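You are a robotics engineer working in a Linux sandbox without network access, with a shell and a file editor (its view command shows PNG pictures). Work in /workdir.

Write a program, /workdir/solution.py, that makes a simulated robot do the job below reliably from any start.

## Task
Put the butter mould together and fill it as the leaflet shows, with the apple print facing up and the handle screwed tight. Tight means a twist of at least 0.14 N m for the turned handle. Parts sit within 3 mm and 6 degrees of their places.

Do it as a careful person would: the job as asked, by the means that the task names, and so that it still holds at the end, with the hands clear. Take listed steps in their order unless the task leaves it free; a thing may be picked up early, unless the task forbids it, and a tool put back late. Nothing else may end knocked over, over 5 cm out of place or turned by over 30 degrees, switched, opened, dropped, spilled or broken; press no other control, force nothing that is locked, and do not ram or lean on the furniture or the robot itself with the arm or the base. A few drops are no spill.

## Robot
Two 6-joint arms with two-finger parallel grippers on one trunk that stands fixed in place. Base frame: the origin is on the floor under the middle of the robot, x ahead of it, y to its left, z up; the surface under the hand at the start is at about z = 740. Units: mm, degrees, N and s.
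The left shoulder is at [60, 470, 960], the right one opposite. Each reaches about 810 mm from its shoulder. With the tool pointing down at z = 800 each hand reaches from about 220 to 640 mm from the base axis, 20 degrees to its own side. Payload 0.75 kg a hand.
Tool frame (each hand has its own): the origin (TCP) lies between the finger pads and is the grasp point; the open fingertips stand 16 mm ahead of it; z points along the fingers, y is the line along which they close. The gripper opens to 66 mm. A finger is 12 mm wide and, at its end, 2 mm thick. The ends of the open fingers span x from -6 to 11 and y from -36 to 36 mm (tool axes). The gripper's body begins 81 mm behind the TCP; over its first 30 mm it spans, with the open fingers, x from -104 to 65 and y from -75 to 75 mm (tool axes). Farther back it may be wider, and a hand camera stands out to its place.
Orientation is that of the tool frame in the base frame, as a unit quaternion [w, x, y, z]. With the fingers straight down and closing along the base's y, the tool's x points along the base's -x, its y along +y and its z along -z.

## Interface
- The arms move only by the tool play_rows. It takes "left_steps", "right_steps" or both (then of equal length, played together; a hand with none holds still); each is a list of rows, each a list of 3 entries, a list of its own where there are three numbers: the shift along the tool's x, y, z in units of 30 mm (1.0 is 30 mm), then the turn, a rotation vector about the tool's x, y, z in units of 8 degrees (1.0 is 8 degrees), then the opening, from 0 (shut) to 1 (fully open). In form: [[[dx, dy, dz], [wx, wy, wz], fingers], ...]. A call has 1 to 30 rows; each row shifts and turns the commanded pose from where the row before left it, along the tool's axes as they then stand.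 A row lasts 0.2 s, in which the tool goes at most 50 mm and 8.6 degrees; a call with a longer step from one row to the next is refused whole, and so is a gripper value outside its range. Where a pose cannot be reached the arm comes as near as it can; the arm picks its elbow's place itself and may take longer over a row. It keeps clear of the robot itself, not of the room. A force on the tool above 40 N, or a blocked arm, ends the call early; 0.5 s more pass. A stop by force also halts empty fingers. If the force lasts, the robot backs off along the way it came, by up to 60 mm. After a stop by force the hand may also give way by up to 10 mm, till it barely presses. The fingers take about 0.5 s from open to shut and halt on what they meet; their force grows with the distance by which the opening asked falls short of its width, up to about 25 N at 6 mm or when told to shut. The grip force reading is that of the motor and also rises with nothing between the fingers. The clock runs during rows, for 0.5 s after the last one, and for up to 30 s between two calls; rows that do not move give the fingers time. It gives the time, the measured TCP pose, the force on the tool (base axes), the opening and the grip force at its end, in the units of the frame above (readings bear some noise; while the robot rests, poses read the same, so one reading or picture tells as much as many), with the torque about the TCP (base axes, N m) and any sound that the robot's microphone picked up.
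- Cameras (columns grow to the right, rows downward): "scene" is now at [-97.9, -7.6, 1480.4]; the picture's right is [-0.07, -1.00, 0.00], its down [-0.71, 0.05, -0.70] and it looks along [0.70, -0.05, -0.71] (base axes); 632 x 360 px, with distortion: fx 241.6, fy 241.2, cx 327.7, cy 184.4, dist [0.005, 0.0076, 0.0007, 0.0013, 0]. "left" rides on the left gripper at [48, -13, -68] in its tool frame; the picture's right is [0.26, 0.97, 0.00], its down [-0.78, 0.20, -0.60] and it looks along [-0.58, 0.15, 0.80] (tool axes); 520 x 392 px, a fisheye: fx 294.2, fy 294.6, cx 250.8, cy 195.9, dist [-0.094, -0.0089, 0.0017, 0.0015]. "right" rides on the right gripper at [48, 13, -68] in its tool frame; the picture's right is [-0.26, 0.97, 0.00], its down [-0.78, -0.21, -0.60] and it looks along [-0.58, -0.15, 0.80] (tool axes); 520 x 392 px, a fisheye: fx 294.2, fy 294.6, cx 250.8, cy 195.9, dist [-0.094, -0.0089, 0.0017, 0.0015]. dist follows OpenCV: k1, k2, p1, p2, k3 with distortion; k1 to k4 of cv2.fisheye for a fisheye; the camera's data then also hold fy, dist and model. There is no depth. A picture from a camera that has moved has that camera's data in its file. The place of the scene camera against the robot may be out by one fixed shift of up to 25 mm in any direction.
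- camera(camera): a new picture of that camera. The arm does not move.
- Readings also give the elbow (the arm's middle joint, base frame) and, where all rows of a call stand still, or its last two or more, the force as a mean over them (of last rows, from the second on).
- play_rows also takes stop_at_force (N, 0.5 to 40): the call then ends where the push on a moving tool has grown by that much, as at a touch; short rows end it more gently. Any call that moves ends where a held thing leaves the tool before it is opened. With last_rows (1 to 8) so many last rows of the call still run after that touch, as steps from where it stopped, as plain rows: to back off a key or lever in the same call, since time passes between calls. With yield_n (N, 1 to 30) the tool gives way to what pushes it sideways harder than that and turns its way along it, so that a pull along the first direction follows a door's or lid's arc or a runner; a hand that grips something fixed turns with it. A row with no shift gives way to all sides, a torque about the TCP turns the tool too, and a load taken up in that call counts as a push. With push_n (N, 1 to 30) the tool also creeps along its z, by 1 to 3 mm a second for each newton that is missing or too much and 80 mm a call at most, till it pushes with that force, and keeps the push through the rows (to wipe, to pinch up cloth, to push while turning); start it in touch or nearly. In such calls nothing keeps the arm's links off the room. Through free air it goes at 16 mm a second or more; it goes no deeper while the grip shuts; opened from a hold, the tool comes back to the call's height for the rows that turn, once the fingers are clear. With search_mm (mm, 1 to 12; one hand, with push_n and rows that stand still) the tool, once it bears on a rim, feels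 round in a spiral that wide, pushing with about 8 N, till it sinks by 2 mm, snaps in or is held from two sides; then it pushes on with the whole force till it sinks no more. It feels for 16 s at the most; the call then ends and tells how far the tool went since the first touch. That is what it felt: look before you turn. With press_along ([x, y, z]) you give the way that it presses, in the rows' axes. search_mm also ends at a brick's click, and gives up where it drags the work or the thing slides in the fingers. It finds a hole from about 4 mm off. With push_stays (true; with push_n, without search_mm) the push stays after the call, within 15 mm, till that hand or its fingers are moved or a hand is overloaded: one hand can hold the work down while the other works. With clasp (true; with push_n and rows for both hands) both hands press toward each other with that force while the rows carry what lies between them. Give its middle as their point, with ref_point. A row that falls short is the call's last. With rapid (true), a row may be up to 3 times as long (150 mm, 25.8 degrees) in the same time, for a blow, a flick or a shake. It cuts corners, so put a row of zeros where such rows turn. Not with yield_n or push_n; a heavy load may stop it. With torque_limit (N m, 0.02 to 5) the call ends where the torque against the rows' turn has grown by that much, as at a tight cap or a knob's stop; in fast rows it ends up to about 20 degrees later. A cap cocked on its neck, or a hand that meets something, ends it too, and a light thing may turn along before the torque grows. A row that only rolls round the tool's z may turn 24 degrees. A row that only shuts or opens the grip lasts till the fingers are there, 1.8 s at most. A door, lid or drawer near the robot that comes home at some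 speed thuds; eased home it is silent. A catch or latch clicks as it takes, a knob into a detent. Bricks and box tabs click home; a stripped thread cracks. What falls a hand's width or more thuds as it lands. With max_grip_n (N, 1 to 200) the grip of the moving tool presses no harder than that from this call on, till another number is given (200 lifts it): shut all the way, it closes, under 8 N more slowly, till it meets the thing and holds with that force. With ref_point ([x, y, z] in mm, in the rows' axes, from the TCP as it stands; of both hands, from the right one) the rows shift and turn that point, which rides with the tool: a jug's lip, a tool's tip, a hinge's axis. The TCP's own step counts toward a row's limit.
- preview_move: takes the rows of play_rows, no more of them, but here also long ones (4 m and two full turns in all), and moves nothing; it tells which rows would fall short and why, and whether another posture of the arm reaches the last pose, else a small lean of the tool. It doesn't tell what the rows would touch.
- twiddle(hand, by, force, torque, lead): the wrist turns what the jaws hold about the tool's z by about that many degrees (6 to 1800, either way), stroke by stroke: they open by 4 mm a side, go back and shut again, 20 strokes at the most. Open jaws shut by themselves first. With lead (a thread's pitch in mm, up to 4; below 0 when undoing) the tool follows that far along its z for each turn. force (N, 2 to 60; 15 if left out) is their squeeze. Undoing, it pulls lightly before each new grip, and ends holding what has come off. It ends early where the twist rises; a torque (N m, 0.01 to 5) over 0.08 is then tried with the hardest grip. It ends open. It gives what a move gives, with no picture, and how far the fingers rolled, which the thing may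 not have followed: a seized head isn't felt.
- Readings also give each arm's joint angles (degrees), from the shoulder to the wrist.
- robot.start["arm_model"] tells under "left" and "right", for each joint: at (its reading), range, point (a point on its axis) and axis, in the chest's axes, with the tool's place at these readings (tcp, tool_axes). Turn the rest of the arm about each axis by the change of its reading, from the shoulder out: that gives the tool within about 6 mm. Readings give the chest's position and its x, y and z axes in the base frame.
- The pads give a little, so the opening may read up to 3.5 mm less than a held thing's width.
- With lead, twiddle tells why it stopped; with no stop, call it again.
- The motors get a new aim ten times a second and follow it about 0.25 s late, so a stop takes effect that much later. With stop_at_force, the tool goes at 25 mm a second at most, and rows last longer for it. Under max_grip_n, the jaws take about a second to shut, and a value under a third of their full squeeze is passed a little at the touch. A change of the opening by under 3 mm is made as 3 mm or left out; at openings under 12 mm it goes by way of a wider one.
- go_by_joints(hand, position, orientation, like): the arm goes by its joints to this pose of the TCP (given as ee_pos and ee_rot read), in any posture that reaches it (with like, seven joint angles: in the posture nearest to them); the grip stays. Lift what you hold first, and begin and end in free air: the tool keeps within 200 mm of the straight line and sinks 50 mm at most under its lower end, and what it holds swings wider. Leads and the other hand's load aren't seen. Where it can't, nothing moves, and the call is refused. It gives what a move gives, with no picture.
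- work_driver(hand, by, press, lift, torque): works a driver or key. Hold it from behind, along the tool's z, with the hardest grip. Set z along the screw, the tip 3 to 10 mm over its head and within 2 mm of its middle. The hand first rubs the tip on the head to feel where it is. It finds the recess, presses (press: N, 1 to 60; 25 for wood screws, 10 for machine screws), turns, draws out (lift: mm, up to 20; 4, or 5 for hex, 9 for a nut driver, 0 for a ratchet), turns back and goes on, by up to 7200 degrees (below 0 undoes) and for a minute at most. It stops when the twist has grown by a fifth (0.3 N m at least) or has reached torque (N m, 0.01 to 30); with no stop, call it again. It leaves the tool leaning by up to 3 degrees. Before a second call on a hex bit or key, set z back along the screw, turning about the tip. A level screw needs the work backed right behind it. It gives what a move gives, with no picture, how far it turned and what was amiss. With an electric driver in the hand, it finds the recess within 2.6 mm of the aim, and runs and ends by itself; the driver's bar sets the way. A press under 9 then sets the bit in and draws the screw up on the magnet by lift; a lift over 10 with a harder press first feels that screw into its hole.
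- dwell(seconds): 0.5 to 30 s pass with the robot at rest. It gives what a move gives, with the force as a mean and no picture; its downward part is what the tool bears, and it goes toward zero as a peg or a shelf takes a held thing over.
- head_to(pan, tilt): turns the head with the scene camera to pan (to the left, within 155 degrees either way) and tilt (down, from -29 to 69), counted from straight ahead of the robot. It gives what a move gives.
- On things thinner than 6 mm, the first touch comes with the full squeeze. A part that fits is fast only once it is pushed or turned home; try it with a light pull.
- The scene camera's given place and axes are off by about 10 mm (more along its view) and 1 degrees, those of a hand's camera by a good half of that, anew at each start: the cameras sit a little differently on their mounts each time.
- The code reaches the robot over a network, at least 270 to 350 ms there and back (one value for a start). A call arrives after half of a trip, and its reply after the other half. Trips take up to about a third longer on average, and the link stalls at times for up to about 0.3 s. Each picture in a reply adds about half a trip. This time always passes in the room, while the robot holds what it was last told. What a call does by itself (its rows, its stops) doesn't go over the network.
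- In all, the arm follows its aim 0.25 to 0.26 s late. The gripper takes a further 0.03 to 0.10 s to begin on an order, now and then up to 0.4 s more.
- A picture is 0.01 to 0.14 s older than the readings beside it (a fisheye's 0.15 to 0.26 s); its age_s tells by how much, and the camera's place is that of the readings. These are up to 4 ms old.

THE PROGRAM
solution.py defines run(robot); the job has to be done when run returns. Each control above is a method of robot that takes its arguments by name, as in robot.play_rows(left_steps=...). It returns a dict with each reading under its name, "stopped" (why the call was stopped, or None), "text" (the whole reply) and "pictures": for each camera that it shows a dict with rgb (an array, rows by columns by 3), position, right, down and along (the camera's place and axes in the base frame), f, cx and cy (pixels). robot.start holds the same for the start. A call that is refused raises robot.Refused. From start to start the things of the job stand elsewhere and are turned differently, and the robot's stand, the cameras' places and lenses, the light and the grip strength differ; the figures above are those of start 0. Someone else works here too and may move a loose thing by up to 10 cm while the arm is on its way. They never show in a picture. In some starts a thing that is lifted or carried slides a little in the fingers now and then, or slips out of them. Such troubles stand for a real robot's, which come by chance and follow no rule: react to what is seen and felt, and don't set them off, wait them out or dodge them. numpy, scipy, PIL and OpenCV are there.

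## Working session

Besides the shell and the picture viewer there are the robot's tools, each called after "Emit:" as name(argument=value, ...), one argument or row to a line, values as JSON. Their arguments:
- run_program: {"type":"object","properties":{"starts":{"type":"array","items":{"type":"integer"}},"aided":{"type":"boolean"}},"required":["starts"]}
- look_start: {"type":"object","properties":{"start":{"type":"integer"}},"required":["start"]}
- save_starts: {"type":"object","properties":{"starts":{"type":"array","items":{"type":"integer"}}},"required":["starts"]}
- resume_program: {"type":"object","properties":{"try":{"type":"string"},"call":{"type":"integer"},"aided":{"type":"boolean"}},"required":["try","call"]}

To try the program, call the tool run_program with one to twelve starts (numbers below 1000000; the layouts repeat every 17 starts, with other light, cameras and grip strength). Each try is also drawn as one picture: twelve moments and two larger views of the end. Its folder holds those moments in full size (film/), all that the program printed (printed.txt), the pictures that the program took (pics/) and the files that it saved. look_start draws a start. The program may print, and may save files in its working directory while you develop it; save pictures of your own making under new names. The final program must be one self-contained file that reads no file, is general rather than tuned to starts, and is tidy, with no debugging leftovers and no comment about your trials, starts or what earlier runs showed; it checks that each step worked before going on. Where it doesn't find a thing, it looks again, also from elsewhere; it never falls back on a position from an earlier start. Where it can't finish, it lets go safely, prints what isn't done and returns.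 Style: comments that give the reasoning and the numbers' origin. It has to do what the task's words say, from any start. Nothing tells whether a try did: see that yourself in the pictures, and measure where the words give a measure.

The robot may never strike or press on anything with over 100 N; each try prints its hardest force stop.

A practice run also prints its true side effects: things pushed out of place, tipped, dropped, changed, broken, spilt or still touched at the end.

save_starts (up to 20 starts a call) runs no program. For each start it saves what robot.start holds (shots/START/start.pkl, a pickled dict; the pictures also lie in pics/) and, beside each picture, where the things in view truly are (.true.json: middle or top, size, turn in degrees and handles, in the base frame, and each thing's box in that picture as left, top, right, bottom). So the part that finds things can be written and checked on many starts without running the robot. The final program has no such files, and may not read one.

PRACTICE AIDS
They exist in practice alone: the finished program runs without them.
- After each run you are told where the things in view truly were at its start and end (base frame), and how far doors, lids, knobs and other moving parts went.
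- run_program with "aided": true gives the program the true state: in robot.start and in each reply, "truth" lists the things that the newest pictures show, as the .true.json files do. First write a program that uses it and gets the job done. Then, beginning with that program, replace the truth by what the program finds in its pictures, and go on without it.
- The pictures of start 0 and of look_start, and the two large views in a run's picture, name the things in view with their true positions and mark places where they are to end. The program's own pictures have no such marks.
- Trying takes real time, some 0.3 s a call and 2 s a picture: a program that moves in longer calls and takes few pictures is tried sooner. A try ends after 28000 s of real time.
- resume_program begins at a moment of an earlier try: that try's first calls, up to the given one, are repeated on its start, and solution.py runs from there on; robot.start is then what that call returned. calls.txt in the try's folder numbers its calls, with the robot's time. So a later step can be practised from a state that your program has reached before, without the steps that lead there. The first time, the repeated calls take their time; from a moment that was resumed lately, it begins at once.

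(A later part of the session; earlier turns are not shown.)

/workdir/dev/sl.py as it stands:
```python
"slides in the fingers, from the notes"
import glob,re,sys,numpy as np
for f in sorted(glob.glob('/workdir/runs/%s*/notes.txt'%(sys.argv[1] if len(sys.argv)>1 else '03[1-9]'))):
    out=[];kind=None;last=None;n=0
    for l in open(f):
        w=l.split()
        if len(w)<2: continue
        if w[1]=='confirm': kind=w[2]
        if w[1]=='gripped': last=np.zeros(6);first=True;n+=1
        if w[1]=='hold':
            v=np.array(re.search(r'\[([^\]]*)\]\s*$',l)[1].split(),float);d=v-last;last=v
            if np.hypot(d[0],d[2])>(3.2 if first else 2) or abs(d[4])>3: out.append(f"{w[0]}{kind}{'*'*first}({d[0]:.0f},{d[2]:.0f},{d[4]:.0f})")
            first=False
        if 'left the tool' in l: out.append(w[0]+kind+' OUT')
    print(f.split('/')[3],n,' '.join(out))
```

View /workdir/tmp/a.png

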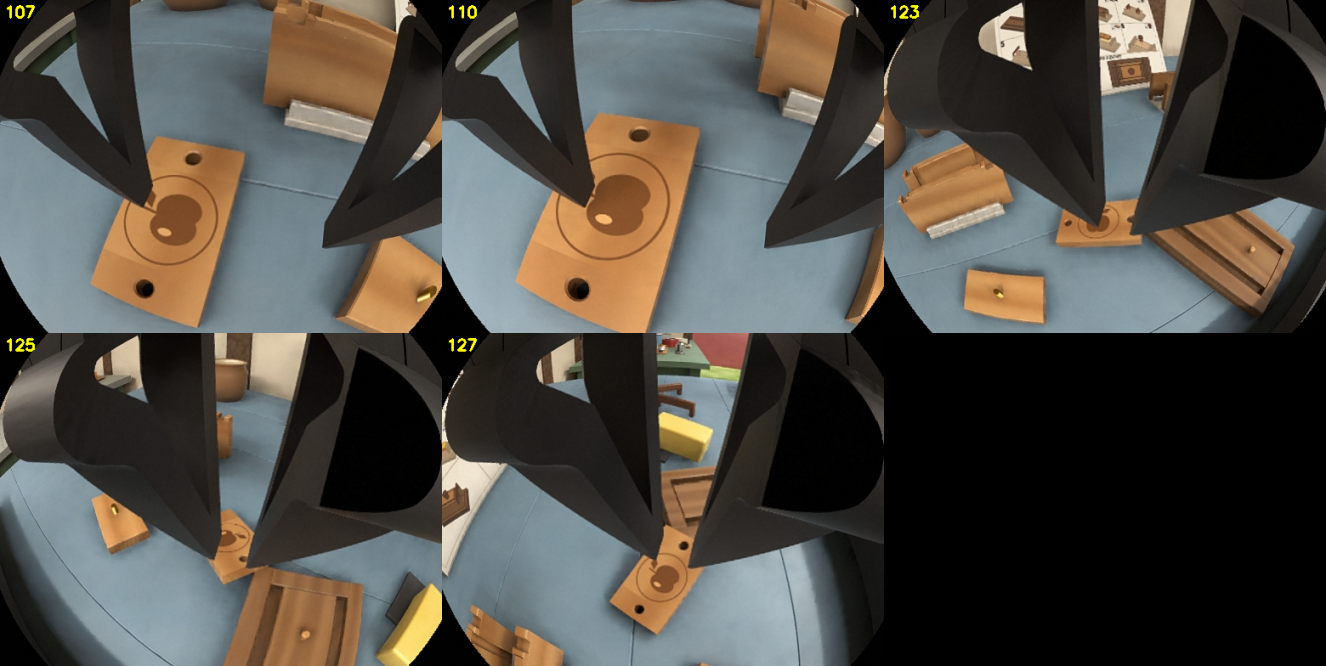

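```bash
cd /workdir; python dev/sl.py 036; grep -H "at grip" runs/036*/notes.txt | awk '{gsub(/[\[\]]/,"");s=substr($1,15,2);n=split($1,a,":");printf "%s:%s(%s,%s,%s) ",s,a[2],$4,$5,$6; c++; if(c%8==0)print ""}' | head -40; grep -H "centred\|seated butter" runs/036*/notes.txt | cut -c15-90
```

```text
036_start37 17 [461]handle*(-1,4,0)
036_start39 17 [122]side(2,-3,-6) [323]clamp*(0,-5,-1)
036_start41 18 [324]clamp*(-0,-4,0)
036_start42 18 
036_start43 19 
036_start44 3 [117]print*(-1,-5,0) [118]print OUT
036_start45 16 
036_start46 18 [295]clamp*(3,-4,1) [412]handle*(-2,3,0)
37:67(-0.2,-0.9,0.3) 37:87(0.9,0.6,0.9) 37:99(0.0,-0.1,0.3) 37:130(1.0,-0.4,1.9) 37:176(-1.1,0.0,-0.2) 37:226(-1.3,0.1,-1.2) 37:258(-1.3,-0.6,2.1) 37:293(-0.6,0.6,-1.3) 
37:333(0.2,-0.7,-1.1) 37:360(1.3,-0.4,-0.2) 37:388(1.2,-0.0,-1.0) 37:415(-4.8,2.2,-5.0) 37:420(-2.0,0.4,-1.9) 37:439(-0.3,-2.3,2.0) 37:457(-0.1,0.0,0.6) 37:480(-0.4,-0.3,-1.9) 
37:493(0.7,-0.5,-1.7) 37:506(0.4,-1.0,-1.0) 37:519(-0.2,0.2,-1.3) 39:68(-0.0,-0.2,-1.7) 39:88(0.1,0.0,-0.1) 39:116(-0.5,0.8,-0.8) 39:144(-1.3,-0.0,-1.4) 39:173(3.3,0.9,-5.4) 
39:176(4.6,0.8,-6.0) 39:180(2.8,1.3,-4.2) 39:193(4.0,1.6,-4.5) 39:200(0.2,0.5,-0.1) 39:227(3.1,1.2,-4.9) 39:231(2.2,0.2,-5.5) 39:234(3.5,0.5,-6.0) 39:249(0.2,-0.6,-0.0) 
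39:283(-3.8,-0.6,-2.1) 39:288(-5.3,-0.6,-3.4) 39:292(-7.5,-1.7,-5.3) 39:307(-0.4,0.0,-0.9) 39:339(-0.5,0.3,-1.3) 39:365(-0.4,-0.8,-1.5) 39:388(-0.5,0.1,-2.0) 39:420(0.8,-1.2,0.4) 
39:447(-0.7,-0.3,-0.4) 39:465(0.5,0.0,-1.8) 39:488(0.3,0.7,-1.2) 39:502(-0.6,0.6,1.4) 39:514(0.9,0.7,-1.0) 39:529(-0.4,0.4,-2.0) 41:68(0.3,-0.3,-1.8) 41:86(-0.3,1.1,-0.7) 
41:114(-1.1,0.8,-1.6) 41:155(-2.4,0.8,-5.0) 41:158(-1.4,0.6,-6.2) 41:163(-0.3,-0.3,2.3) 41:209(-0.5,0.5,-0.3) 41:222(-1.2,-0.2,1.6) 41:277(-0.3,0.1,1.5) 41:310(-1.4,0.2,-0.8) 
41:353(-0.2,0.1,-1.8) 41:441(-0.3,0.1,0.8) 41:501(0.5,0.8,-2.0) 41:531(3.1,1.8,-4.1) 41:534(4.1,1.9,-4.9) 41:537(6.4,1.0,-6.1) 41:553(0.3,0.1,-0.1) 41:582(-0.3,0.8,1.2) 
41:600(-0.1,-0.9,-1.7) 41:625(0.2,-0.2,-1.8) 41:637(0.7,-0.2,-0.3) 41:651(0.4,0.6,-0.8) 41:664(-0.9,0.2,-0.4) 42:66(-0.2,-0.3,-2.0) 42:85(-0.8,-0.7,-1.4) 42:100(1.1,0.0,-1.4) 
42:123(-1.3,-0.4,-0.8) 42:151(-1.3,0.5,-0.2) 42:178(-1.2,-0.6,-1.4) 42:205(-0.2,-1.0,-0.8) 42:234(0.6,-0.4,-0.1) 42:308(-0.7,0.6,-1.6) 42:336(-0.4,-0.1,-1.5) 42:364(-0.8,-0.4,-1.3) 
42:390(-1.0,0.8,-0.2) 42:415(0.7,0.3,0.0) 42:432(0.2,-1.3,-0.6) 42:465(-0.6,0.5,-1.8) 42:478(-0.1,0.4,-0.2) 42:491(0.8,-0.1,-2.4) 42:505(0.3,0.1,-0.8) 43:76(0.5,-0.6,-0.1) 
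43:90(-0.3,-0.3,0.9) 43:109(-0.0,-0.9,0.1) 43:140(-0.6,0.8,-0.1) 43:169(0.1,-1.0,-0.7) 43:201(-0.7,-0.2,-0.1) 43:213(5.7,1.4,-5.6) 43:218(7.1,1.1,-8.3) 43:222(5.1,2.1,-6.6) 
43:237(5.6,1.0,-6.0) 43:241(5.6,0.0,-5.3) 43:245(0.3,0.0,-2.0) 43:281(-0.3,0.0,-0.3) 43:314(6.4,1.2,6.0) 43:319(-4.8,0.2,-4.1) 43:324(-9.2,-1.2,-7.2) 43:339(-1.1,-0.2,0.2) 
43:372(0.6,-1.0,0.3) 43:401(0.6,-1.0,1.8) 43:443(-0.8,0.8,0.2) 43:476(-0.9,-1.0,-2.1) 43:493(0.2,-0.9,-0.4) 43:513(0.2,0.5,-1.0) 43:539(1.1,-0.2,-1.7) 43:553(0.5,0.4,1.0) 
43:567(-0.7,0.3,1.7) 43:579(-1.2,0.6,0.8) 44:66(0.7,0.3,0.0) 44:84(0.6,-0.1,0.4) 44:111(-3.8,-8.6,-10.4) 44:114(-0.0,-0.2,-0.6) 45:66(-1.0,-0.9,-1.8) 45:86(0.0,-0.6,-1.3) 
45:113(-1.2,-0.6,1.4) 45:155(-1.1,-0.9,-0.3) 45:180(1.3,0.0,-0.9) 45:219(2.3,0.8,-4.8) 45:222(0.5,0.4,-2.3) 45:251(-0.3,0.3,-1.9) 45:276(-1.3,0.8,-1.3) 45:314(-0.1,0.1,-0.0) 
45:355(0.8,0.2,-0.7) 45:379(0.0,1.1,-0.5) 45:397(-0.0,0.9,-1.3) 45:422(-0.7,1.1,-0.0) 45:434(0.2,-0.5,-1.2) 45:449(0.6,1.2,1.5) 45:464(0.7,0.7,-0.8) 46:70(0.1,-0.2,-0.8) 
46:91(-0.6,0.5,-1.8) 46:110(-0.0,-0.9,0.1) 46:143(-1.0,-0.1,-0.9) 46:171(-0.6,-0.1,-1.8) 46:201(-0.6,-0.4,-1.0) 46:215(-1.4,0.0,-0.1) 46:246(3.5,0.6,-4.5) 46:252(0.0,-0.3,-0.0) 
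46:279(-0.7,0.2,-0.6) 46:320(-0.7,0.4,-0.4) 46:347(-0.3,0.1,-0.7) 46:381(1.2,-0.5,-0.5) 46:409(-1.1,-0.3,2.1) 46:429(-0.8,-0.7,-1.1) 46:453(0.4,0.4,-0.4) 46:466(-0.4,-0.2,-0.7) 
46:478(0.8,0.0,-2.5) 46:492(-1.0,0.8,-1.1) 37/notes.txt:[379] seated butter 0.78 [-0.2 0.0 -1.0 -0.4 0.9 0.6] [0, 0]
39/notes.txt:[407] centred [-0.4 -0.4 27.5 -0.2 0.2 -0.1]
39/notes.txt:[410] seated butter 0.91 [1.8 -0.9 -2.7 -0.4 -0.5 0.3] [0, 0]
41/notes.txt:[521] seated butter 0.72 [0.5 -0.3 0.4 0.1 -0.4 -0.1] [0, 0]
42/notes.txt:[380] centred [-0.2 -0.4 29.7 -0.2 0.1 -0.1]
42/notes.txt:[383] seated butter 0.88 [-0.3 0.0 -0.6 0.0 -0.0 -0.1] [0, 0]
43/notes.txt:[433] centred [0.7 -0.1 33.6 0.1 -0.1 0.2]
43/notes.txt:[437] seated butter 0.83 [-0.5 0.3 -2.8 -0.1 -0.3 0.4] [0, 0]
45/notes.txt:[334] centred [-0.9 0.6 33.2 0.1 -0.1 0.1]
45/notes.txt:[338] centred [0.6 0.9 30.3 0.0 0.1 -0.1]
45/notes.txt:[342] centred [-0.5 0.0 31.3 0.1 0.0 0.1]
45/notes.txt:[345] seated butter 0.98 [0.3 -0.4 -2.8 0.2 0.2 0.0] [0, 0]
46/notes.txt:[367] centred [0.8 0.1 30.8 0.1 -0.1 -0.3]
46/notes.txt:[370] seated butter 0.91 [-0.5 0.3 -2.5 -0.7 -0.3 -0.2] [0, 0]
```

```bash
cd /workdir && wc -l src/*.py && cat src/h_job.py
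```

```text
   128 src/a_geometry.py
   175 src/b_shapes.py
   160 src/c_vision.py
   292 src/d_world.py
   168 src/e_find.py
   176 src/f_arm.py
   225 src/g_plan.py
   498 src/h_job.py
   232 src/i_steps.py
  2054 total
# ----------------------------------------------------------- seeing the table

def hand_pose(x, y, z, azimuth=0.0, lean=0.0):
    return shift(x, y, z) @ turn(z=azimuth) @ turn(y=-lean) @ DOWN


# Views (x, y, z, azimuth, lean) that cover the left half of the table from different sides.
SURVEY = np.array([(330, 380, 980, 0, 0), (290, 130, 980, 0, 0), (330, 200, 960, -50, 10), (490, 160, 970, 0, 0),
                   (480, 330, 960, -70, 0), (530, 400, 970, -10, 0), (400, 200, 970, 70, 0)])
PARKED = (260, 640, 1000, 40, 0)

# The leaflet's steps. Each kind's seats on the base: their places along it and their height; how far above
# its seat a part first meets others; and about how far above it the fingers let go. They do not fit between
# the walls and the butter or the pressing board, and an end held further down would lever the sides over.
# The handle's seat is where its thread begins.
Fit = collections.namedtuple("Fit", "places height entry drop")
FITS = {
    "print": Fit([0], 24, 9, 0),
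    "side": Fit([0], 14.3, 22, 0),
    "end": Fit([-56.9, 56.9], 24.7, 66, 16),
    "clamp": Fit([-74.35, 74.35], 66.5, 24, 0),
    "butter": Fit([0], 36, 54, 30),
    "press": Fit([0], 80, 10.5, 8),
    "handle": Fit([0], 100, 10.5, 0),
}
RIM = 90.5  # height of the walls


class Bench:
    """Both arms, and what they know of the table. One arm works at a time; the other one is parked."""

    def __init__(self, robot):
        self.robot, self.world = robot, World()
        self.arms = [Arm(self.world, robot, side) for side in ("left", "right")]
        self.mould = guises("base", 1)[0]  # what to look for when the base is lost

    @property
    def base(self):
        return self.bodies("base")[0]

    def bodies(self, kind):
        return [b for b in self.world.bodies if b.kind == kind]

    def fitted(self, kind):
        return [b for b in self.bodies(kind) if b.parent is self.base]

    def missing(self):
        return [kind for kind, count in COUNTS.items() if len(self.bodies(kind)) < count]

    def seats(self, kind):
        """The poses that a kind of part may take, in the base's axes: for each place both ways round."""
        fit, sides = FITS[kind], sorted(self.fitted("side"), key=lambda b: b.local[1, 3])
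        if kind == "side":
            return np.array([turn(z=a) @ shift(y=-35.8, z=fit.height) for a in (0, 0, 180, 180)])
        seats = [shift(x, 0, fit.height) for x in fit.places]
        if kind == "handle":
            seats = [b.local @ shift(z=fit.height - FITS["press"].height) for b in self.fitted("press")] or seats
        elif len(sides) == 2 and kind != "print":
            # The sides have a millimetre of play, and their grooves and notches with them.
            near, far = (b.local @ shift(z=0 if b.lean else 70) for b in sides)
            pairs = [(apply(near, (x, 0, 0)), apply(far, (-x, 0, 0))) for x in fit.places]
            seats = [shift(*(a + b)[:2] / 2, fit.height) @ turn(z=(heading(b - a) - 90) * (len(pairs) > 1)) for a, b in pairs]
        return np.array([seat @ turn(z=a) for seat in seats for a in (0, 180)])

    def seat_of(self, body):
        """The number of the place that the body is seated in, or None. The fits themselves bound it sideways."""
        slack = {"side": [5, 5, 2.8, 12, 5, 6], "handle": [5, 5, 7, 8, 8, 360]}.get(body.kind, [5, 5, 2.8, 5, 5, 6])
        for k, seat in enumerate(self.seats(body.kind) if body.parent is self.base else ()):
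            off = unstep(inv(seat) @ body.local)
            off[2] = max(off[2], -off[2] - 6)  # nothing can lie under its seat; that is the picture's error
            if (off * np.where(np.arange(6) == 2, 1, np.sign(off)) < slack).all():
                return k // 2

    def open_seats(self, kind):
        filled = [self.seat_of(body) for body in self.bodies(kind)]
        return [k for k in range(2 * COUNTS[kind]) if k // 2 not in filled]

    def nearest_arm(self, point):
        return self.arms[int(point[1] < 0)]

    def mirrored(self, arm, x, y, z, azimuth, lean):
        """The joints for a pose given for the left arm."""
        k = np.sign(SHOULDER[arm.side][1])
        return within_reach(arm, hand_pose(x, k * y, z, k * azimuth, lean), 0)

    def park(self, arm):
        if not arm.parked:
            arm.travel(self.mirrored(arm, *PARKED))
            arm.parked = True

    def go(self, arm, q):
        self.park(arm.other)
        arm.parked = False
        arm.travel(q)

    def leans(self, body):
        """The leans that a body may have; a clamp keeps the sides upright."""
        holder = getattr(body.parent, "kind", None)
        return (0,) if holder == "base" and (body.kind != "side" or self.fitted("clamp")) else LEANS.get(holder, (0,))

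    def locate(self, picture, body, plays=(0, 3, 10), enough=0.75):
        """Matches a body, allowing for a lean, for a nudge to it or to what it stands in, and for an arm that
        reads worse than usual. Returns how well it fitted."""
        def suppose(guess):
            play, lean = guess
            picture.arm.tool.loosen(min(play, 3) * np.array([1, 1, 1, 0.15, 0.15, 0.15]))
            body.root().loosen(play * ON_TABLE * [1, 1, 1, 1, 1, 0.7], axes=pose(None, body.root().middle()))
            if body.parent:
                body.loosen(min(play, 2) * np.array([0.5, 0.5, 0.3, 1.5, 1.5, 0.5]))
            elif body.kind == "handle":  # lying, it can tip by 11 degrees from its knob onto its foot
                body.loosen([0, 0, 0, 0, min(2 * play, 7), 0], axes=body.pose() @ shift(-16.7, 0, 22.4))
            if len(leans) > 1:
                loose = np.array([0.1, 0.2, 0, 0.7, 0, 0.1] if body.kind == "side" else [0.2, 0.1, 0, 0, 0.7, 0.1])
                body.loosen(loose * (1 if lean == body.lean or body.parent.kind == "base" else 3))
            body.set_lean(lean)

        leans = self.leans(body)
        guesses = {(play, lean): 0.05 * (k + (lean != body.lean)) for k, play in enumerate(plays) for lean in leans}
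        return self.world.follow(picture, body, suppose, guesses, enough)

    def observe(self, picture, skip=()):
        """Corrects all that a picture shows. Returns how well each body fitted (None: not in view)."""
        boards = [b for b in self.world.bodies if b not in skip and len(self.leans(b)) > 1]
        seen = {b: self.locate(picture, b, [0], 0.85) for b in boards if self.world.in_view(picture, b)}
        return {**seen, **self.world.observe(picture, [*skip, *seen])}

    def look(self, arm):
        picture = arm.picture()
        return picture, self.observe(picture)

    def views_of(self, arm, point, distances):
        """Looks at a point from straight ahead, from the left and from the right."""
        for distance, swing in zip(distances, (0, 60, -60)):
            self.go(arm, viewpoint(arm, point, distance, swing))
            yield self.look(arm)

    def scene_picture(self):
        for arm in self.arms:
            self.park(arm)
        data = self.robot.camera(camera="scene")["pictures"]["scene"]
        if self.world.scene_camera is None:
            U, _, V = np.linalg.svd(np.c_[data["right"], data["down"], data["along"]])
            self.world.scene_camera = Frame(self.world, None, pose(U @ V, data["position"]), [15, 15, 18, 0.8, 0.8, 0.8])
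        picture = Picture(data, white_balance(data["rgb"]))
        self.world.mask_robot(picture)
        return picture

    def calibrate(self):
        """Each hand camera learns its place from its fingers' outlines, and each arm its offsets from the base,
        which is large and easy to find. Returns the pictures of the base."""
        self.arms[0].call("head_to", pan=0, tilt=48)
        hints = [T[0][:3, 3] for T in proposals(self.world, [self.scene_picture()], self.mould, True, 3)]
        hints += [np.array([x, y, TABLE]) for x, y in ((450, 0), (400, 220), (400, -220))]
        pictures = []
        for arm in self.arms:
            self.go(arm, self.mirrored(arm, *SURVEY[0]))
            for width in (30, 66):
                arm.set_opening(width)
                picture, fingers = arm.picture(mask=False), Fingers(arm.width)
                self.world.match(picture, arm.tool, lambda T: Sighting(picture, fingers, T))
            while not self.bodies("base"):
                if not hints:
                    raise Trouble("the base is not to be found")
                self.go(arm, viewpoint(arm, hints[0], 340))
                find(self.world, [arm.picture()], self.mould, hints.pop(0))
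            pictures += [picture for picture, _ in self.views_of(arm, self.base.middle(), (340, 260, 260))]
        return pictures

    def take_stock(self, looks, pictures=(), near=None):
        """Forgets the things that the looks did not show in their places, and searches the pictures for all that lacks."""
        world, tally = self.world, collections.Counter()
        pictures = [*pictures, *(picture for picture, _ in looks)]
        for _, seen in looks:
            for body, share in seen.items():
                if share is not None and (near is None or np.linalg.norm(body.middle() - near) < 200):
                    # In the mould wood shows poorly on wood, so there one sighting outweighs several misses.
                    tally[body] += -1 if not share else 3 if body.parent and body.parent.kind == "base" else 1
        for body in sorted(world.bodies, key=lambda b: b.parent is not None):
            members = body.group()[1:] or [body] if "rack" in body.kind else body.group()
            if body in world.bodies and sum(tally[b] for b in members) < (-1 if body.parent else 0):
                note("LOST", body.kind)
                self.forget(body.root() if "rack" in body.root().kind else body)  # a rack is found best with its boards
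        with world.reviewing():
            map_table(world, pictures)
            for kind in COUNTS:
                while len(self.bodies(kind)) < COUNTS[kind] and self.search(kind, pictures, near):
                    pass
            if not self.bodies("slate"):
                find(world, pictures, guises("slate", 1)[0], near)
            map_table(world, pictures)

    def forget(self, body):
        if body.kind == "base":
            self.mould = [(b.kind, inv(body.pose()) @ b.pose()) for b in body.group()]
        self.world.bodies = [b for b in self.world.bodies if not b.rides_on(body)]

    def search(self, kind, pictures, near):
        """Looks for a part in its rack, on the table and in the mould. Returns whether it was found."""
        world = self.world
        if kind == "base" or not self.bodies("base"):
            return kind == "base" and find(world, pictures, self.mould, near)
        rack, slots = RACK_SLOTS.get(kind, (None, ()))
        due = all(not self.open_seats(earlier) for earlier in list(FITS)[:list(FITS).index(kind)])
        groups = guises(kind, 0 if self.bodies(rack) else COUNTS[kind] - len(self.bodies(kind)))
        return (any(find_in(world, pictures, kind, holder, T, lean) for holder in self.bodies(rack) for lean in LEANS[rack] for T in slots)
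                or any(find(world, pictures, group, near) for group in groups)
                or due and self.world.handled[kind] and
                any(find_in(world, pictures, kind, self.base, T) for T in self.seats(kind)[self.open_seats(kind)[::2]]))

    def survey(self, pictures=()):
        """Looks over the whole table, and again from shifted places as long as something lacks."""
        for offset in ((0, 0, 0, 0, 0), (-40, 50, -30, 25, 10), (30, -40, -40, -25, 15)):
            looks = []
            for arm in sorted(self.arms, key=lambda arm: arm.parked):
                for view in SURVEY + offset:
                    self.go(arm, self.mirrored(arm, *view))
                    looks.append(self.look(arm))
            scene = self.scene_picture()
            for base in self.bodies("base"):
                self.world.see(scene, base)
            self.take_stock(looks, [scene, *pictures])
            if not self.missing():
                return
            pictures = []
        raise Trouble("not to be found: " + ", ".join(self.missing()))


# ---------------------------------------------------------------- single acts

class Hands(Bench):
    """Picking up, setting down, sliding, fitting and screwing. Each act raises Trouble unless it is seen or felt to work."""

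    def confirm(self, arm, body):
        """Takes a picture, which has to show the body about where it is expected."""
        picture, was = arm.picture(), inv(arm.pose()) @ body.pose()
        share = self.locate(picture, body)
        note("confirm", body.kind, share, unstep(inv(was) @ inv(arm.pose()) @ body.pose()))
        self.observe(picture, [body])
        if not share:
            raise Trouble(f"the {body.kind} is not where it was")

    def check_hold(self, arm):
        """Measures how the part sits in the fingers, between which it may have slid or swung."""
        def suppose(slid):
            arm.held.local = shift(slid or 0) @ arm.held.local
            arm.held.loosen([0.7, 0.1, 0.7, 0.2, 0.9, 0.2] if slid is None else [2.5, 0.1, 6, 0.2, 4, 0.2], axes=arm.pose())

        if arm.width < arm.grip.width - 5:
            raise Trouble(f"the {arm.held.kind} has slipped out")
        # Few edges tell a board's place along its length, so each stretch of it is searched by itself.
        picture, guesses = arm.picture(), {None: 0, **{slid: 0.03 + abs(slid) / 600 for slid in range(-12, 13, 4)}}
        share = self.world.follow(picture, arm.held, suppose, guesses, 0.93)
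        note("hold", share, unstep(inv(arm.held.local @ arm.grip.after)))
        if not share:
            raise Trouble(f"the {arm.held.kind} is not seen in the hand")
        return picture

    def reach_for(self, arm, body, grip):
        """Brings the open fingers down round a part, steering by the hand's camera."""
        def above(height):
            return shift(z=height) @ body.upright() @ grip.before

        def miss():
            return (arm.pose() - above(0))[:3, 3]

        arm.opening = grip.gape(body)
        self.go(arm, arm.joints_for(above(APPROACH)))
        if body.kind == "handle" and body.parent is None:
            body.loosen([3, 3, 0, 0, 0, 3], axes=pose(None, body.middle()))  # it rolls
        self.confirm(arm, body)
        arm.opening = grip.gape(body)
        top = apply(body.pose(), body.shape.points)[:, 2].max() - apply(above(0), (3.5, 0, 16))[2]
        for _ in range(3):
            arm.settle(above(min(top + 9, APPROACH)))
            self.confirm(arm, body)
            arm.line(above(0), 3)
            # Higher than this, a finger may have landed on the part, and correcting would only press on it.
            if miss()[2] < 5 and np.linalg.norm(miss() * [1, 1, 0.5]) > 1.5:
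                arm.settle(above(0), 1.5, 3)
            note("at grip", unstep(inv(above(0)) @ arm.pose()))
            if miss()[2] < 3.5 and np.linalg.norm(miss()) < 6:
                return
        raise Trouble(f"the fingers do not get down to the {body.kind}")

    def ease_shut(self, arm, body, grip):
        """Narrows the fingers step by step, so that they turn a board square and upright without flinging it."""
        for width in np.arange(grip.width + 1, arm.opening - 3, 4)[::-1]:
            arm.set_opening(width)
        body.set_lean(0)

    def shut_on(self, arm, body, grip):
        if grip.skew or body.lean:
            self.ease_shut(arm, body, grip)
        arm.set_opening(0, max_grip_n=5.5 if body.kind == "butter" else 200)  # butter dents from 7 N on
        note("gripped", arm.width, arm.reply[arm.side + "_gripper_force"])
        if not -4 < arm.width - grip.width < 3:
            raise Trouble(f"the {body.kind} is not square between the fingers")

    def pick(self, arm, body, grip):
        self.reach_for(arm, body, grip)
        self.shut_on(arm, body, grip)
        # The pads square the part up and centre it; along them it stays where it was. Its rack turns with it.
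        support, was = body.root(), body.pose()
        body.attach(arm.tool)
        body.local = step(unstep(body.local @ grip.before) * [1, 0, 1, 0, 1, 0]) @ inv(grip.after)
        body.loosen(np.array([1.0, 0.5, 1.0, 1.0, 1.5, 1.0]) * (2 if grip.skew else 1), [1, 0, 1, 0, 1, 0], arm.pose())
        arm.held, arm.grip = body, grip
        self.world.handled[body.kind] += 1
        if support is not body:
            support.set_pose(was @ turn(z=0.9 * grip.skew) @ inv(was) @ support.pose())
            support.loosen((1.5 + abs(grip.skew) / 4) * ON_TABLE)
        arm.settle(shift(z=30) @ arm.pose(), 3.0, 4)  # the base's weight alone pulls the arm down by 25 mm
        self.check_hold(arm)

    def withdraw(self, arm):
        """Opens the fingers a little and takes them straight up."""
        held, arm.held = arm.width, None
        if arm.opening < held + 5:
            arm.set_opening(held + 11)
            if arm.width < arm.opening - 4:
                # The fingers press on walls from within and would lift them: they go up barely open.
                note("WEDGED", held, arm.width)
                arm.set_opening(held + 1.5)
        arm.rise(APPROACH)

    def set_down(self, arm, goal):
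        """Stands the held part on the table."""
        def above(height):
            return shift(z=height) @ goal @ inv(body.local)

        body = arm.held
        self.go(arm, arm.joints_for(above(25)))
        with contextlib.suppress(Trouble):  # seen or not, it has to be put down
            self.check_hold(arm)
        arm.settle(above(8), 2.0)
        arm.line(above(-3), 2)
        if body.pose()[2, 3] > goal[2, 3] + 2:
            arm.line(above(-7), 2)
        note("set down", unstep(inv(goal) @ body.pose()))
        body.attach(None)
        body.set_pose(shift(*(body.pose() - goal)[:2, 3]) @ goal)
        body.loosen(2.5 * ON_TABLE, [1, 1, 0, 0, 0, 1], pose(None, body.middle()))
        self.withdraw(arm)
        self.confirm(arm, body)

    def carry(self, arm, body, grip, goal):
        self.pick(arm, body, grip)
        self.set_down(arm, goal)

    def slide(self, arm, body, grip, goal):
        """Slides a thing, and the rack that it may stand in, along the table."""
        self.reach_for(arm, body, grip)
        if grip.width:
            self.shut_on(arm, body, grip)
        start, end = (shift(z=0 if grip.width else -7) @ T for T in (arm.pose(), goal @ grip.after))
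        arm.line(start)
        arm.line(end, 3, start)
        root = body.root()
        root.set_pose(goal @ inv(body.pose()) @ root.pose())
        root.loosen(4 * ON_TABLE, axes=pose(None, root.middle()))
        self.withdraw(arm)
        self.confirm(arm, body)

    def check_mould(self, arm):
        """Measures the held part and the mould under it in one picture."""
        def shares():
            seen = self.observe(picture, [arm.held])
            note("mould", [(b.kind, round(float(seen[b]), 2)) for b in self.base.group() if seen.get(b) is not None])
            return {body: seen[body] > 0 for body in self.base.group() if seen.get(body) is not None}

        picture = self.check_hold(arm)
        found = shares()
        if 2 * sum(found.values()) < len(found):
            any(self.locate(picture, body) for body in found)
            found = shares()
            if 3 * sum(found.values()) < len(found):
                raise Trouble("the mould is not as it was")

    def shaken(self):
        """After a push the mould may have slid a little, and its parts within their play."""
        self.base.loosen(0.7 * ON_TABLE)
        for part in self.base.group()[1:]:
            part.loosen([0.3, 0.3, 0.05, 0.3, 0.1, 0.1])

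    def lower_into(self, arm, seat):
        """Lowers the held part into its seat (a function that gives its pose), or as near to it as the fingers can go."""
        def above(height, aside=0.0):
            return shift(z=height) @ seat() @ shift(aside) @ inv(body.local)

        def miss():
            return unstep(inv(seat()) @ body.pose())

        body, entry, aside = arm.held, FITS[arm.held.kind].entry, 0.0
        self.go(arm, arm.joints_for(above(entry + 25)))
        for next_aside in (0, 1.2, -1.2, 0):
            self.check_mould(arm)
            note("wait", miss())
            for height, within in [(entry + 11, 1.2)] + [(entry + 5, 0.9)] * 3:
                arm.settle(above(height, aside), within)
                self.check_mould(arm)
                note("hover", miss())
                if within < 1 and (np.abs(miss() - [aside, 0, height, 0, 0, 0]) < [1.5, 1.5, 3.5, 3, 2, 2]).all():
                    break
            tips = apply(inv(self.base.pose()) @ above(0), np.array(Fingers(arm.width).corners)[:, 0])[..., 2].min()
            drop = max(RIM + 2.5 - tips, 0) if body.kind in ("butter", "press") else FITS[body.kind].drop
            # An end that just misses the grooves spreads the sides; swayed along them, it lets them fall back onto it.
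            sways = [0, 1.3, -1.3] if body.kind == "end" else []
            # The shake leaves the hand within 3 mm of its command; more than that, and the part bears on a rim.
            while height > drop and miss()[2] < height + 4.5:
                height = max(height - (9 if sways or height > entry else 12), drop - 1)
                arm.line(above(height, sways.pop(0) if sways else aside * (height > entry - 10 or body.kind == "side")), 2)
                note("down", height, miss(), np.array(arm.reply[arm.side + "_force"]))
            if miss()[2] > 4.5 and body.kind in ("print", "side"):
                arm.feel_in(8, 4)  # only the base is firm enough to be felt over
            self.shaken()
            self.check_mould(arm)
            note("end", miss())
            # The walls leave the butter 3 mm of play each way, so they do not centre it.
            for _ in range(4 * (body.kind == "butter")):
                if miss()[2] < entry - 3 and np.linalg.norm(miss()[:2]) > 0.9:
                    arm.settle(above(drop), 0.9, 3)
                    self.check_mould(arm)
                    note("centred", miss())
            if miss()[2] < drop + 3.8 and (np.abs(miss()[:2]) < 5).all():
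                return
            note("AGAIN", body.kind, miss())
            # A side that has tipped came down with one end on the slot's rim: it has to go toward the other.
            aside = aside + 1.8 * np.sign(miss()[4]) if body.kind == "side" and abs(miss()[4]) > 1.5 else next_aside
            arm.rise(max(entry + 15 - miss()[2], 10))
        raise Trouble(f"the {body.kind} does not go in")

    def fit(self, arm, number):
        """Puts the held part into the seat of that number."""
        def seat():
            return self.base.pose() @ self.seats(body.kind)[number]

        body = arm.held
        self.lower_into(arm, seat)
        # Let go, the part settles somewhere between where it was held and its seat.
        resting = seat() @ step(unstep(inv(seat()) @ body.pose()) * [0.5, 0.5, 0, 0, 0, 0.5])
        body.attach(self.base)
        body.set_pose(resting)
        body.loosen(np.zeros(6), 0)
        self.withdraw(arm)
        picture = arm.picture()
        self.observe(picture, [body])
        share = self.world.follow(picture, body, lambda play: body.loosen(play * np.array([0.7, 0.7, 1, 0.8, 0.8, 0.7])),
                                  {1.2: 0, 4: 0.08, 9: 0.16}, 0.75)
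        note("seated", body.kind, share, unstep(inv(seat()) @ body.pose()), [b.lean for b in self.fitted("side")])
        if not share or self.seat_of(body) is None:
            raise Trouble(f"the {body.kind} is not seen in its seat")
        # It lies on its seat, which is known better than a picture from above can tell.
        body.set_pose(seat() @ step(unstep(inv(seat()) @ body.pose()) * [1, 1, 0.3, 0.3, 0.3, 1]))
        body.loosen([0, 0, 0.2, 0.2, 0.2, 0], [1, 1, 0.3, 0.3, 0.3, 1])

    def straighten(self, side):
        """Stands a leaning side upright by narrowing the fingers round its top."""
        _, arm, grip, _ = best_transfer(self.world, side, pinches(76, 20, 0, 12, (0, -20, 20)), side.upright())
        note("STRAIGHTEN", arm and arm.side)
        if not arm:
            raise Trouble("a leaning side is out of reach")
        self.reach_for(arm, side, grip)
        self.ease_shut(arm, side, grip)
        self.shaken()
        self.withdraw(arm)
        self.look(arm)

    def screw(self, handle):
        """Turns the handle on by one stroke of the wrist. Returns whether it is tight.

        The thread takes three turns. The twist reads up to 0.1 N m of friction, so 0.3 leaves a margin over the
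        0.14 asked for. A weak grip slips before that; a twist that stays over 0.24 then still holds 0.14.
        """
        def cost(arm, grip):
            T = handle.pose() @ grip.before
            return reach_cost(arm, T @ turn(z=150)) + abs(arm.joints_for(T)[5] + 150) / 10 + 0.5 * arm.parked

        arm, grip = min(itertools.product(self.arms, SCREWING_GRIPS), key=lambda option: cost(*option))
        self.reach_for(arm, handle, grip)
        self.shut_on(arm, handle, grip)
        tight, start = False, arm.q[5]
        while not tight and arm.q[5] < 145 and arm.roll(160 - arm.q[5], 8, torque_limit=0.1):
            twists = []
            while len(twists) < 8 and max(twists, default=0) < 0.3 and arm.q[5] < 168:
                arm.roll(2, 1)
                twists.append(arm.twist())
            note("twist", arm.q[5], np.array(twists) * 100)
            tight = len(twists) > 1 and np.mean(twists[-2:]) > 0.24
        # The thread's pitch is 1.5 mm.
        handle.local = handle.local @ shift(z=-1.5 * (arm.q[5] - start) / 360)
        handle.loosen([0.5, 0.5, 0.5, 0.5, 0.5, 0])
        self.shaken()
        self.withdraw(arm)
        self.confirm(arm, handle)
        note("stroke", arm.side, start, tight, unstep(inv(self.seats("handle")[0]) @ handle.local))
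        return tight
```

```bash
cd /workdir && cat src/i_steps.py
```

```text
# ------------------------------------------------------------------- the job

EASY = 3.0  # a transfer that costs less than this is made at once


def sparing_rack(body, grips):
    """The grips that leave the rack in which a board stands within 22 degrees of how it stood at first."""
    rack = body.root()
    turned = unstep(inv(rack.home) @ rack.pose())[5]
    return [g for g in grips if "rack" not in rack.kind or not g.skew or abs(turned + g.skew) < 22]


class Job(Hands):
    """Decides what to do next from what is on the table now, so that it can go on after any mishap."""

    def __init__(self, robot):
        super().__init__(robot)
        self.site, self.tight, self.strokes = None, False, 0

    def off_site(self, body, poses):
        """The poses at which a body leaves room round the mould, where it stands or is to stand."""
        with supposing(self.base, self.base.pose() if self.site is None else self.site):
            return poses[gaps(body, poses, [self.base]) > 60]

    def spots(self, body, worth):
        """Free places on the table for a body, and what each costs; worth(poses) is the cost of going on from there."""
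        level = np.array([flat(x, y, yaw) for x in range(260, 580, 30) for y in range(-450, 451, 30) for yaw in range(0, 360, 30)])
        found = []
        for poses in (level @ group[0][1] for group in guises(body.kind, 1) if len(group) == 1):
            elsewhere = np.linalg.norm(poses[:, :3] - body.pose()[:3], axis=1) @ [40, 40, 40, 1] > 35
            poses = self.off_site(body, poses[elsewhere & (gaps(body, poses, self.world.bodies, self.world.free) > 30)])
            cost = worth(poses) + np.linalg.norm(poses[:, :3, 3] - body.middle(), axis=1) / 300
            best = np.argsort(cost)[:300]
            found.append((poses[best], cost[best]))
        return [np.concatenate(column) for column in zip(*found)]

    def slides(self, root):
        """Poses to which a thing can be slid without meeting others. A rack stays within 42 mm and 24 degrees of its home."""
        start, rack = root.pose(), "rack" in root.kind
        middle = root.middle()
        poses = np.array([shift(*middle) @ turn(z=way) @ shift(far) @ turn(z=spin - way) @ shift(*-middle) @ start
                          for far in ((10, 25, 40) if rack else (25, 50, 80, 120)) for way in range(0, 360, 30)
                          for spin in ((0, -12, 12, -23, 23) if rack else (0, -20, 20, -40, 40))])
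        if rack:
            moved = np.array([unstep(inv(root.home) @ T) for T in poses])
            poses = poses[(np.linalg.norm(moved[:, :2], axis=1) < 42) & (np.abs(moved[:, 5]) < 24)]
        elif self.site is not None and root is not self.base:
            poses = self.off_site(root, poses)
        ways = np.array([between(start, T, 4) for T in poses]).reshape(-1, 4, 4)
        room = gaps(root, np.vstack([[start], ways]), self.world.bodies, self.world.free)
        return poses[room[1:].reshape(-1, 4).min(1) >= np.clip(room[0], CELL - 1, 10)]

    def bring_nearer(self, body, grips, goals, rise, direct):
        """Carries or slides a part to where it is easier to take, if that beats the direct cost. Returns whether it did."""
        def worth(poses):
            # Where it is still out of reach, nearer is better.
            far = np.min([np.linalg.norm(poses[:, :3, 3] - shoulder, axis=1) for shoulder in SHOULDER.values()], 0)
            onward = onward_cost(self.arms, grips, poses, goals, rise)
            if body.kind == "handle" and grips is SCREWING_GRIPS:
                upright = np.array([flat(400, y, yaw) for y in (-250, 250) for yaw in range(0, 360, 60)])
                onward = np.where(poses[:, 2, 2] > 0.9, onward, 3 + onward_cost(self.arms, RAISING_GRIPS, poses, upright))
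            return 1 + np.minimum(onward, 15 + np.maximum(far - 500, 0) / 8)

        def gainful(poses):
            # A move that gains nothing in reach is a last resort, for a part that is hemmed in or in the way.
            cost = worth(poses)
            return cost + np.where(cost < min(direct, now - 0.7), 0, 3 if direct == np.inf and now < 15 else np.inf)

        root, options, now = body.root(), [], worth(body.upright()[None])[0]
        if root is body or root is self.base:
            spots, cost = self.spots(body, gainful)
            options.append((best_transfer(self.world, body, GRIPS[body.kind], spots, cost), self.carry, body, spots))
        if root is body or "rack" in root.kind:
            slides = self.slides(root) @ inv(root.pose())
            cost = gainful(slides @ body.upright()) + (2 if root is body and root is not self.base else 0)
            for member in root.group()[root is not body:]:
                poses = slides @ member.upright()
                options.append((best_transfer(self.world, member, SLIDING_GRIPS[member.kind], poses, cost), self.slide, member, poses))
        (cost, arm, grip, k), act, member, poses = min(options, key=lambda option: option[0][0])
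        note("nearer", body.kind, direct, cost, act.__name__, arm and (arm.side, unstep(inv(member.pose()) @ poses[k]), grip.skew))
        if cost >= 1.3 * direct:
            return False
        act(arm, member, grip, poses[k])
        return True

    def prepare_site(self):
        """Gets the base to where both arms work well on it, with room round it. Returns whether anything was to do."""
        base = self.base
        if self.site is not None and np.linalg.norm((base.pose() - self.site)[:3, 3]) < 12 and abs(base.pose()[:3, 0] @ self.site[:3, 0]) > 0.99:
            if gaps(base, base.pose()[None], self.world.bodies)[0] > 8:
                return False
        sites = np.array([base.pose()] + [flat(x, y, yaw) for x in range(300, 400, 20) for y in range(-60, 61, 20)
                                          for yaw in range(0, 180, 15)])
        cost = 1.5 * (np.arange(len(sites)) > 0)
        for kind, fit in FITS.items():
            grips = [g for g in (SCREWING_GRIPS if kind == "handle" else GRIPS[kind]) if g.cost < 1]
            after, price = np.array([g.after for g in grips]), np.array([g.cost for g in grips])
            arms = {self.nearest_arm(b.middle()) for b in self.bodies(kind)}
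            for arm, seat in itertools.product(arms, self.seats(kind)[::2]):
                cost += (price + reach_cost(arm, sites[:, None] @ seat @ after, fit.entry + 25)).min(1) / (2 * len(arms))
        # The print board goes on first; the other parts have to be picked up beside the standing walls.
        movable = [b for b in self.world.bodies if b.kind in FITS and b.parent is None]
        near = np.array([gaps(base, sites, [b]) < (12 if b.kind == "print" else 35) for b in movable])
        fixed = gaps(base, sites, [b for b in self.world.bodies if b not in movable], self.world.free) < 10
        fixed[0] = False
        k = np.argmin(cost + 1.5 * near.sum(0) + 1000 * fixed)
        self.site = sites[k]
        note("site", k, unstep(sites[k])[[0, 1, 5]], cost[k], [b.kind for b, n in zip(movable, near[:, k]) if n])
        for body in itertools.compress(movable, near[:, k]):
            grips = SCREWING_GRIPS if body.kind == "handle" else GRIPS[body.kind]
            if self.bring_nearer(body, grips, self.site @ self.seats(body.kind), FITS[body.kind].entry + 25, np.inf):
                return True
            raise Trouble(f"the {body.kind} cannot be cleared away")
        if k == 0:
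            return False
        goals = np.array([self.site, self.site @ turn(z=180)])
        cost, arm, grip, k = best_transfer(self.world, base, GRIPS["base"], goals)
        if cost > 5 and self.bring_nearer(base, GRIPS["base"], goals, APPROACH, cost):
            return True
        if not arm:
            raise Trouble("the base is out of reach")
        self.carry(arm, base, grip, goals[k])
        return True

    def deliver(self, kind):
        """Fits one more part of a kind, or does what has to come first."""
        fit, numbers = FITS[kind], self.open_seats(kind)
        grips, rise = SCREWING_GRIPS if kind == "handle" else GRIPS[kind], fit.entry + 25 - fit.drop
        goals = self.base.pose() @ self.seats(kind)[numbers] @ shift(z=fit.drop)
        plans = [(best_transfer(self.world, b, sparing_rack(b, grips), goals, 0, rise), b)
                 for b in self.bodies(kind) if self.seat_of(b) is None]
        # The harder board comes first, while the other one can still serve to slide their rack by.
        for (cost, arm, grip, k), body in sorted(plans, key=lambda plan: -plan[0][0]):
            note("plan", kind, cost, arm and (arm.side, unstep(grip.after), grip.skew))
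            if cost > EASY and self.bring_nearer(body, grips, goals, rise, cost):
                return
            if arm:
                self.pick(arm, body, grip)
                return self.fit(arm, numbers[k])
        raise Trouble(f"the {kind} is out of reach")

    def advance(self):
        """Does the next thing that is to be done. Returns False when nothing is left."""
        if len(self.base.group()) == 1 and self.prepare_site():
            return True
        self.site = None
        leaning_sides = [b for b in self.fitted("side") if b.lean]
        due = [kind for kind in FITS if self.open_seats(kind)]
        if leaning_sides and not self.fitted("clamp"):
            self.straighten(leaning_sides[0])
        elif due:
            self.tight, self.strokes = False, 0
            self.deliver(due[0])
        elif not self.tight:
            self.strokes += 1
            if self.strokes > 8:
                raise Trouble("the handle does not get tight")
            self.tight = self.screw(self.bodies("handle")[0])
        else:
            return not self.inspect()
        return True

    def inspect(self):
        """Looks the finished mould over from three sides. Returns whether all parts are in their seats."""
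        arm = min(self.arms, key=lambda arm: arm.parked)
        self.take_stock(list(self.views_of(arm, self.base.middle() + [0, 0, 50], (230, 230, 230))))
        note("inspect", [(b.kind, unstep(b.local).round(1).tolist()[:3]) for b in self.base.group()[1:]])
        if self.missing():
            raise Trouble("gone from the mould: " + ", ".join(self.missing()))
        return not any(self.open_seats(kind) for kind in FITS)

    def free_hand(self):
        """Stands what the working hand still holds on a free spot, or lets go of what it is on."""
        arm = min(self.arms, key=lambda arm: arm.parked)
        body = arm.held
        if body and arm.width > arm.grip.width - 5:
            spots, cost = self.spots(body, lambda poses: reach_cost(arm, poses @ inv(body.local), APPROACH, arm.grip.bend))
            cost += [3 * crowding(self.world, goal @ inv(body.local), arm.width + 11, [body]) for goal in spots]
            if np.isfinite(cost).any():
                arm.rise(np.clip(TABLE + 125 - body.pose()[2, 3], 0, 90))
                self.set_down(arm, spots[cost.argmin()])
                return arm
        if body:
            self.forget(body)
        self.withdraw(arm)
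        return arm

    def recover(self):
        """After a mishap: frees the hand, then looks where things are now."""
        place = np.r_[min(self.arms, key=lambda arm: arm.parked).pose()[:2, 3], TABLE + 20]
        arm = self.free_hand()
        self.take_stock(list(self.views_of(arm, place, (300, 260, 260))), near=place)
        if self.missing():
            self.survey()

    def work(self):
        """Does the job, going on after mishaps; a dozen of them, or a part that cannot be found, end it."""
        self.survey(self.calibrate())
        mishaps, upset = 0, False
        for _ in range(70):
            try:
                if upset:
                    self.recover()
                upset = False
                checkpoint(self)
                if not self.advance():
                    return
            except (Trouble, self.robot.Refused) as trouble:
                note("TROUBLE", trouble)
                mishaps, upset = mishaps + 1, True
                if mishaps == 12 or str(trouble).startswith("not to be found"):
                    raise
        raise Trouble("too many steps")

    def undone(self):
        if not self.bodies("base"):
            return ["all of it"]
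        return [f"the {kind} is not in place" for kind in FITS if self.open_seats(kind)] + ["the handle is not tight"] * (not self.tight)


def run(robot):
    job = Job(robot)
    try:
        job.work()
        print("The mould is put together and filled, and its handle is tight.")
    except (Trouble, robot.Refused) as trouble:
        print(f"Stopped: {trouble}. Not done: {'; '.join(job.undone())}.")
        with contextlib.suppress(Trouble, robot.Refused):
            job.free_hand()
    for arm in job.arms:
        with contextlib.suppress(Trouble, robot.Refused):
            job.park(arm)
```

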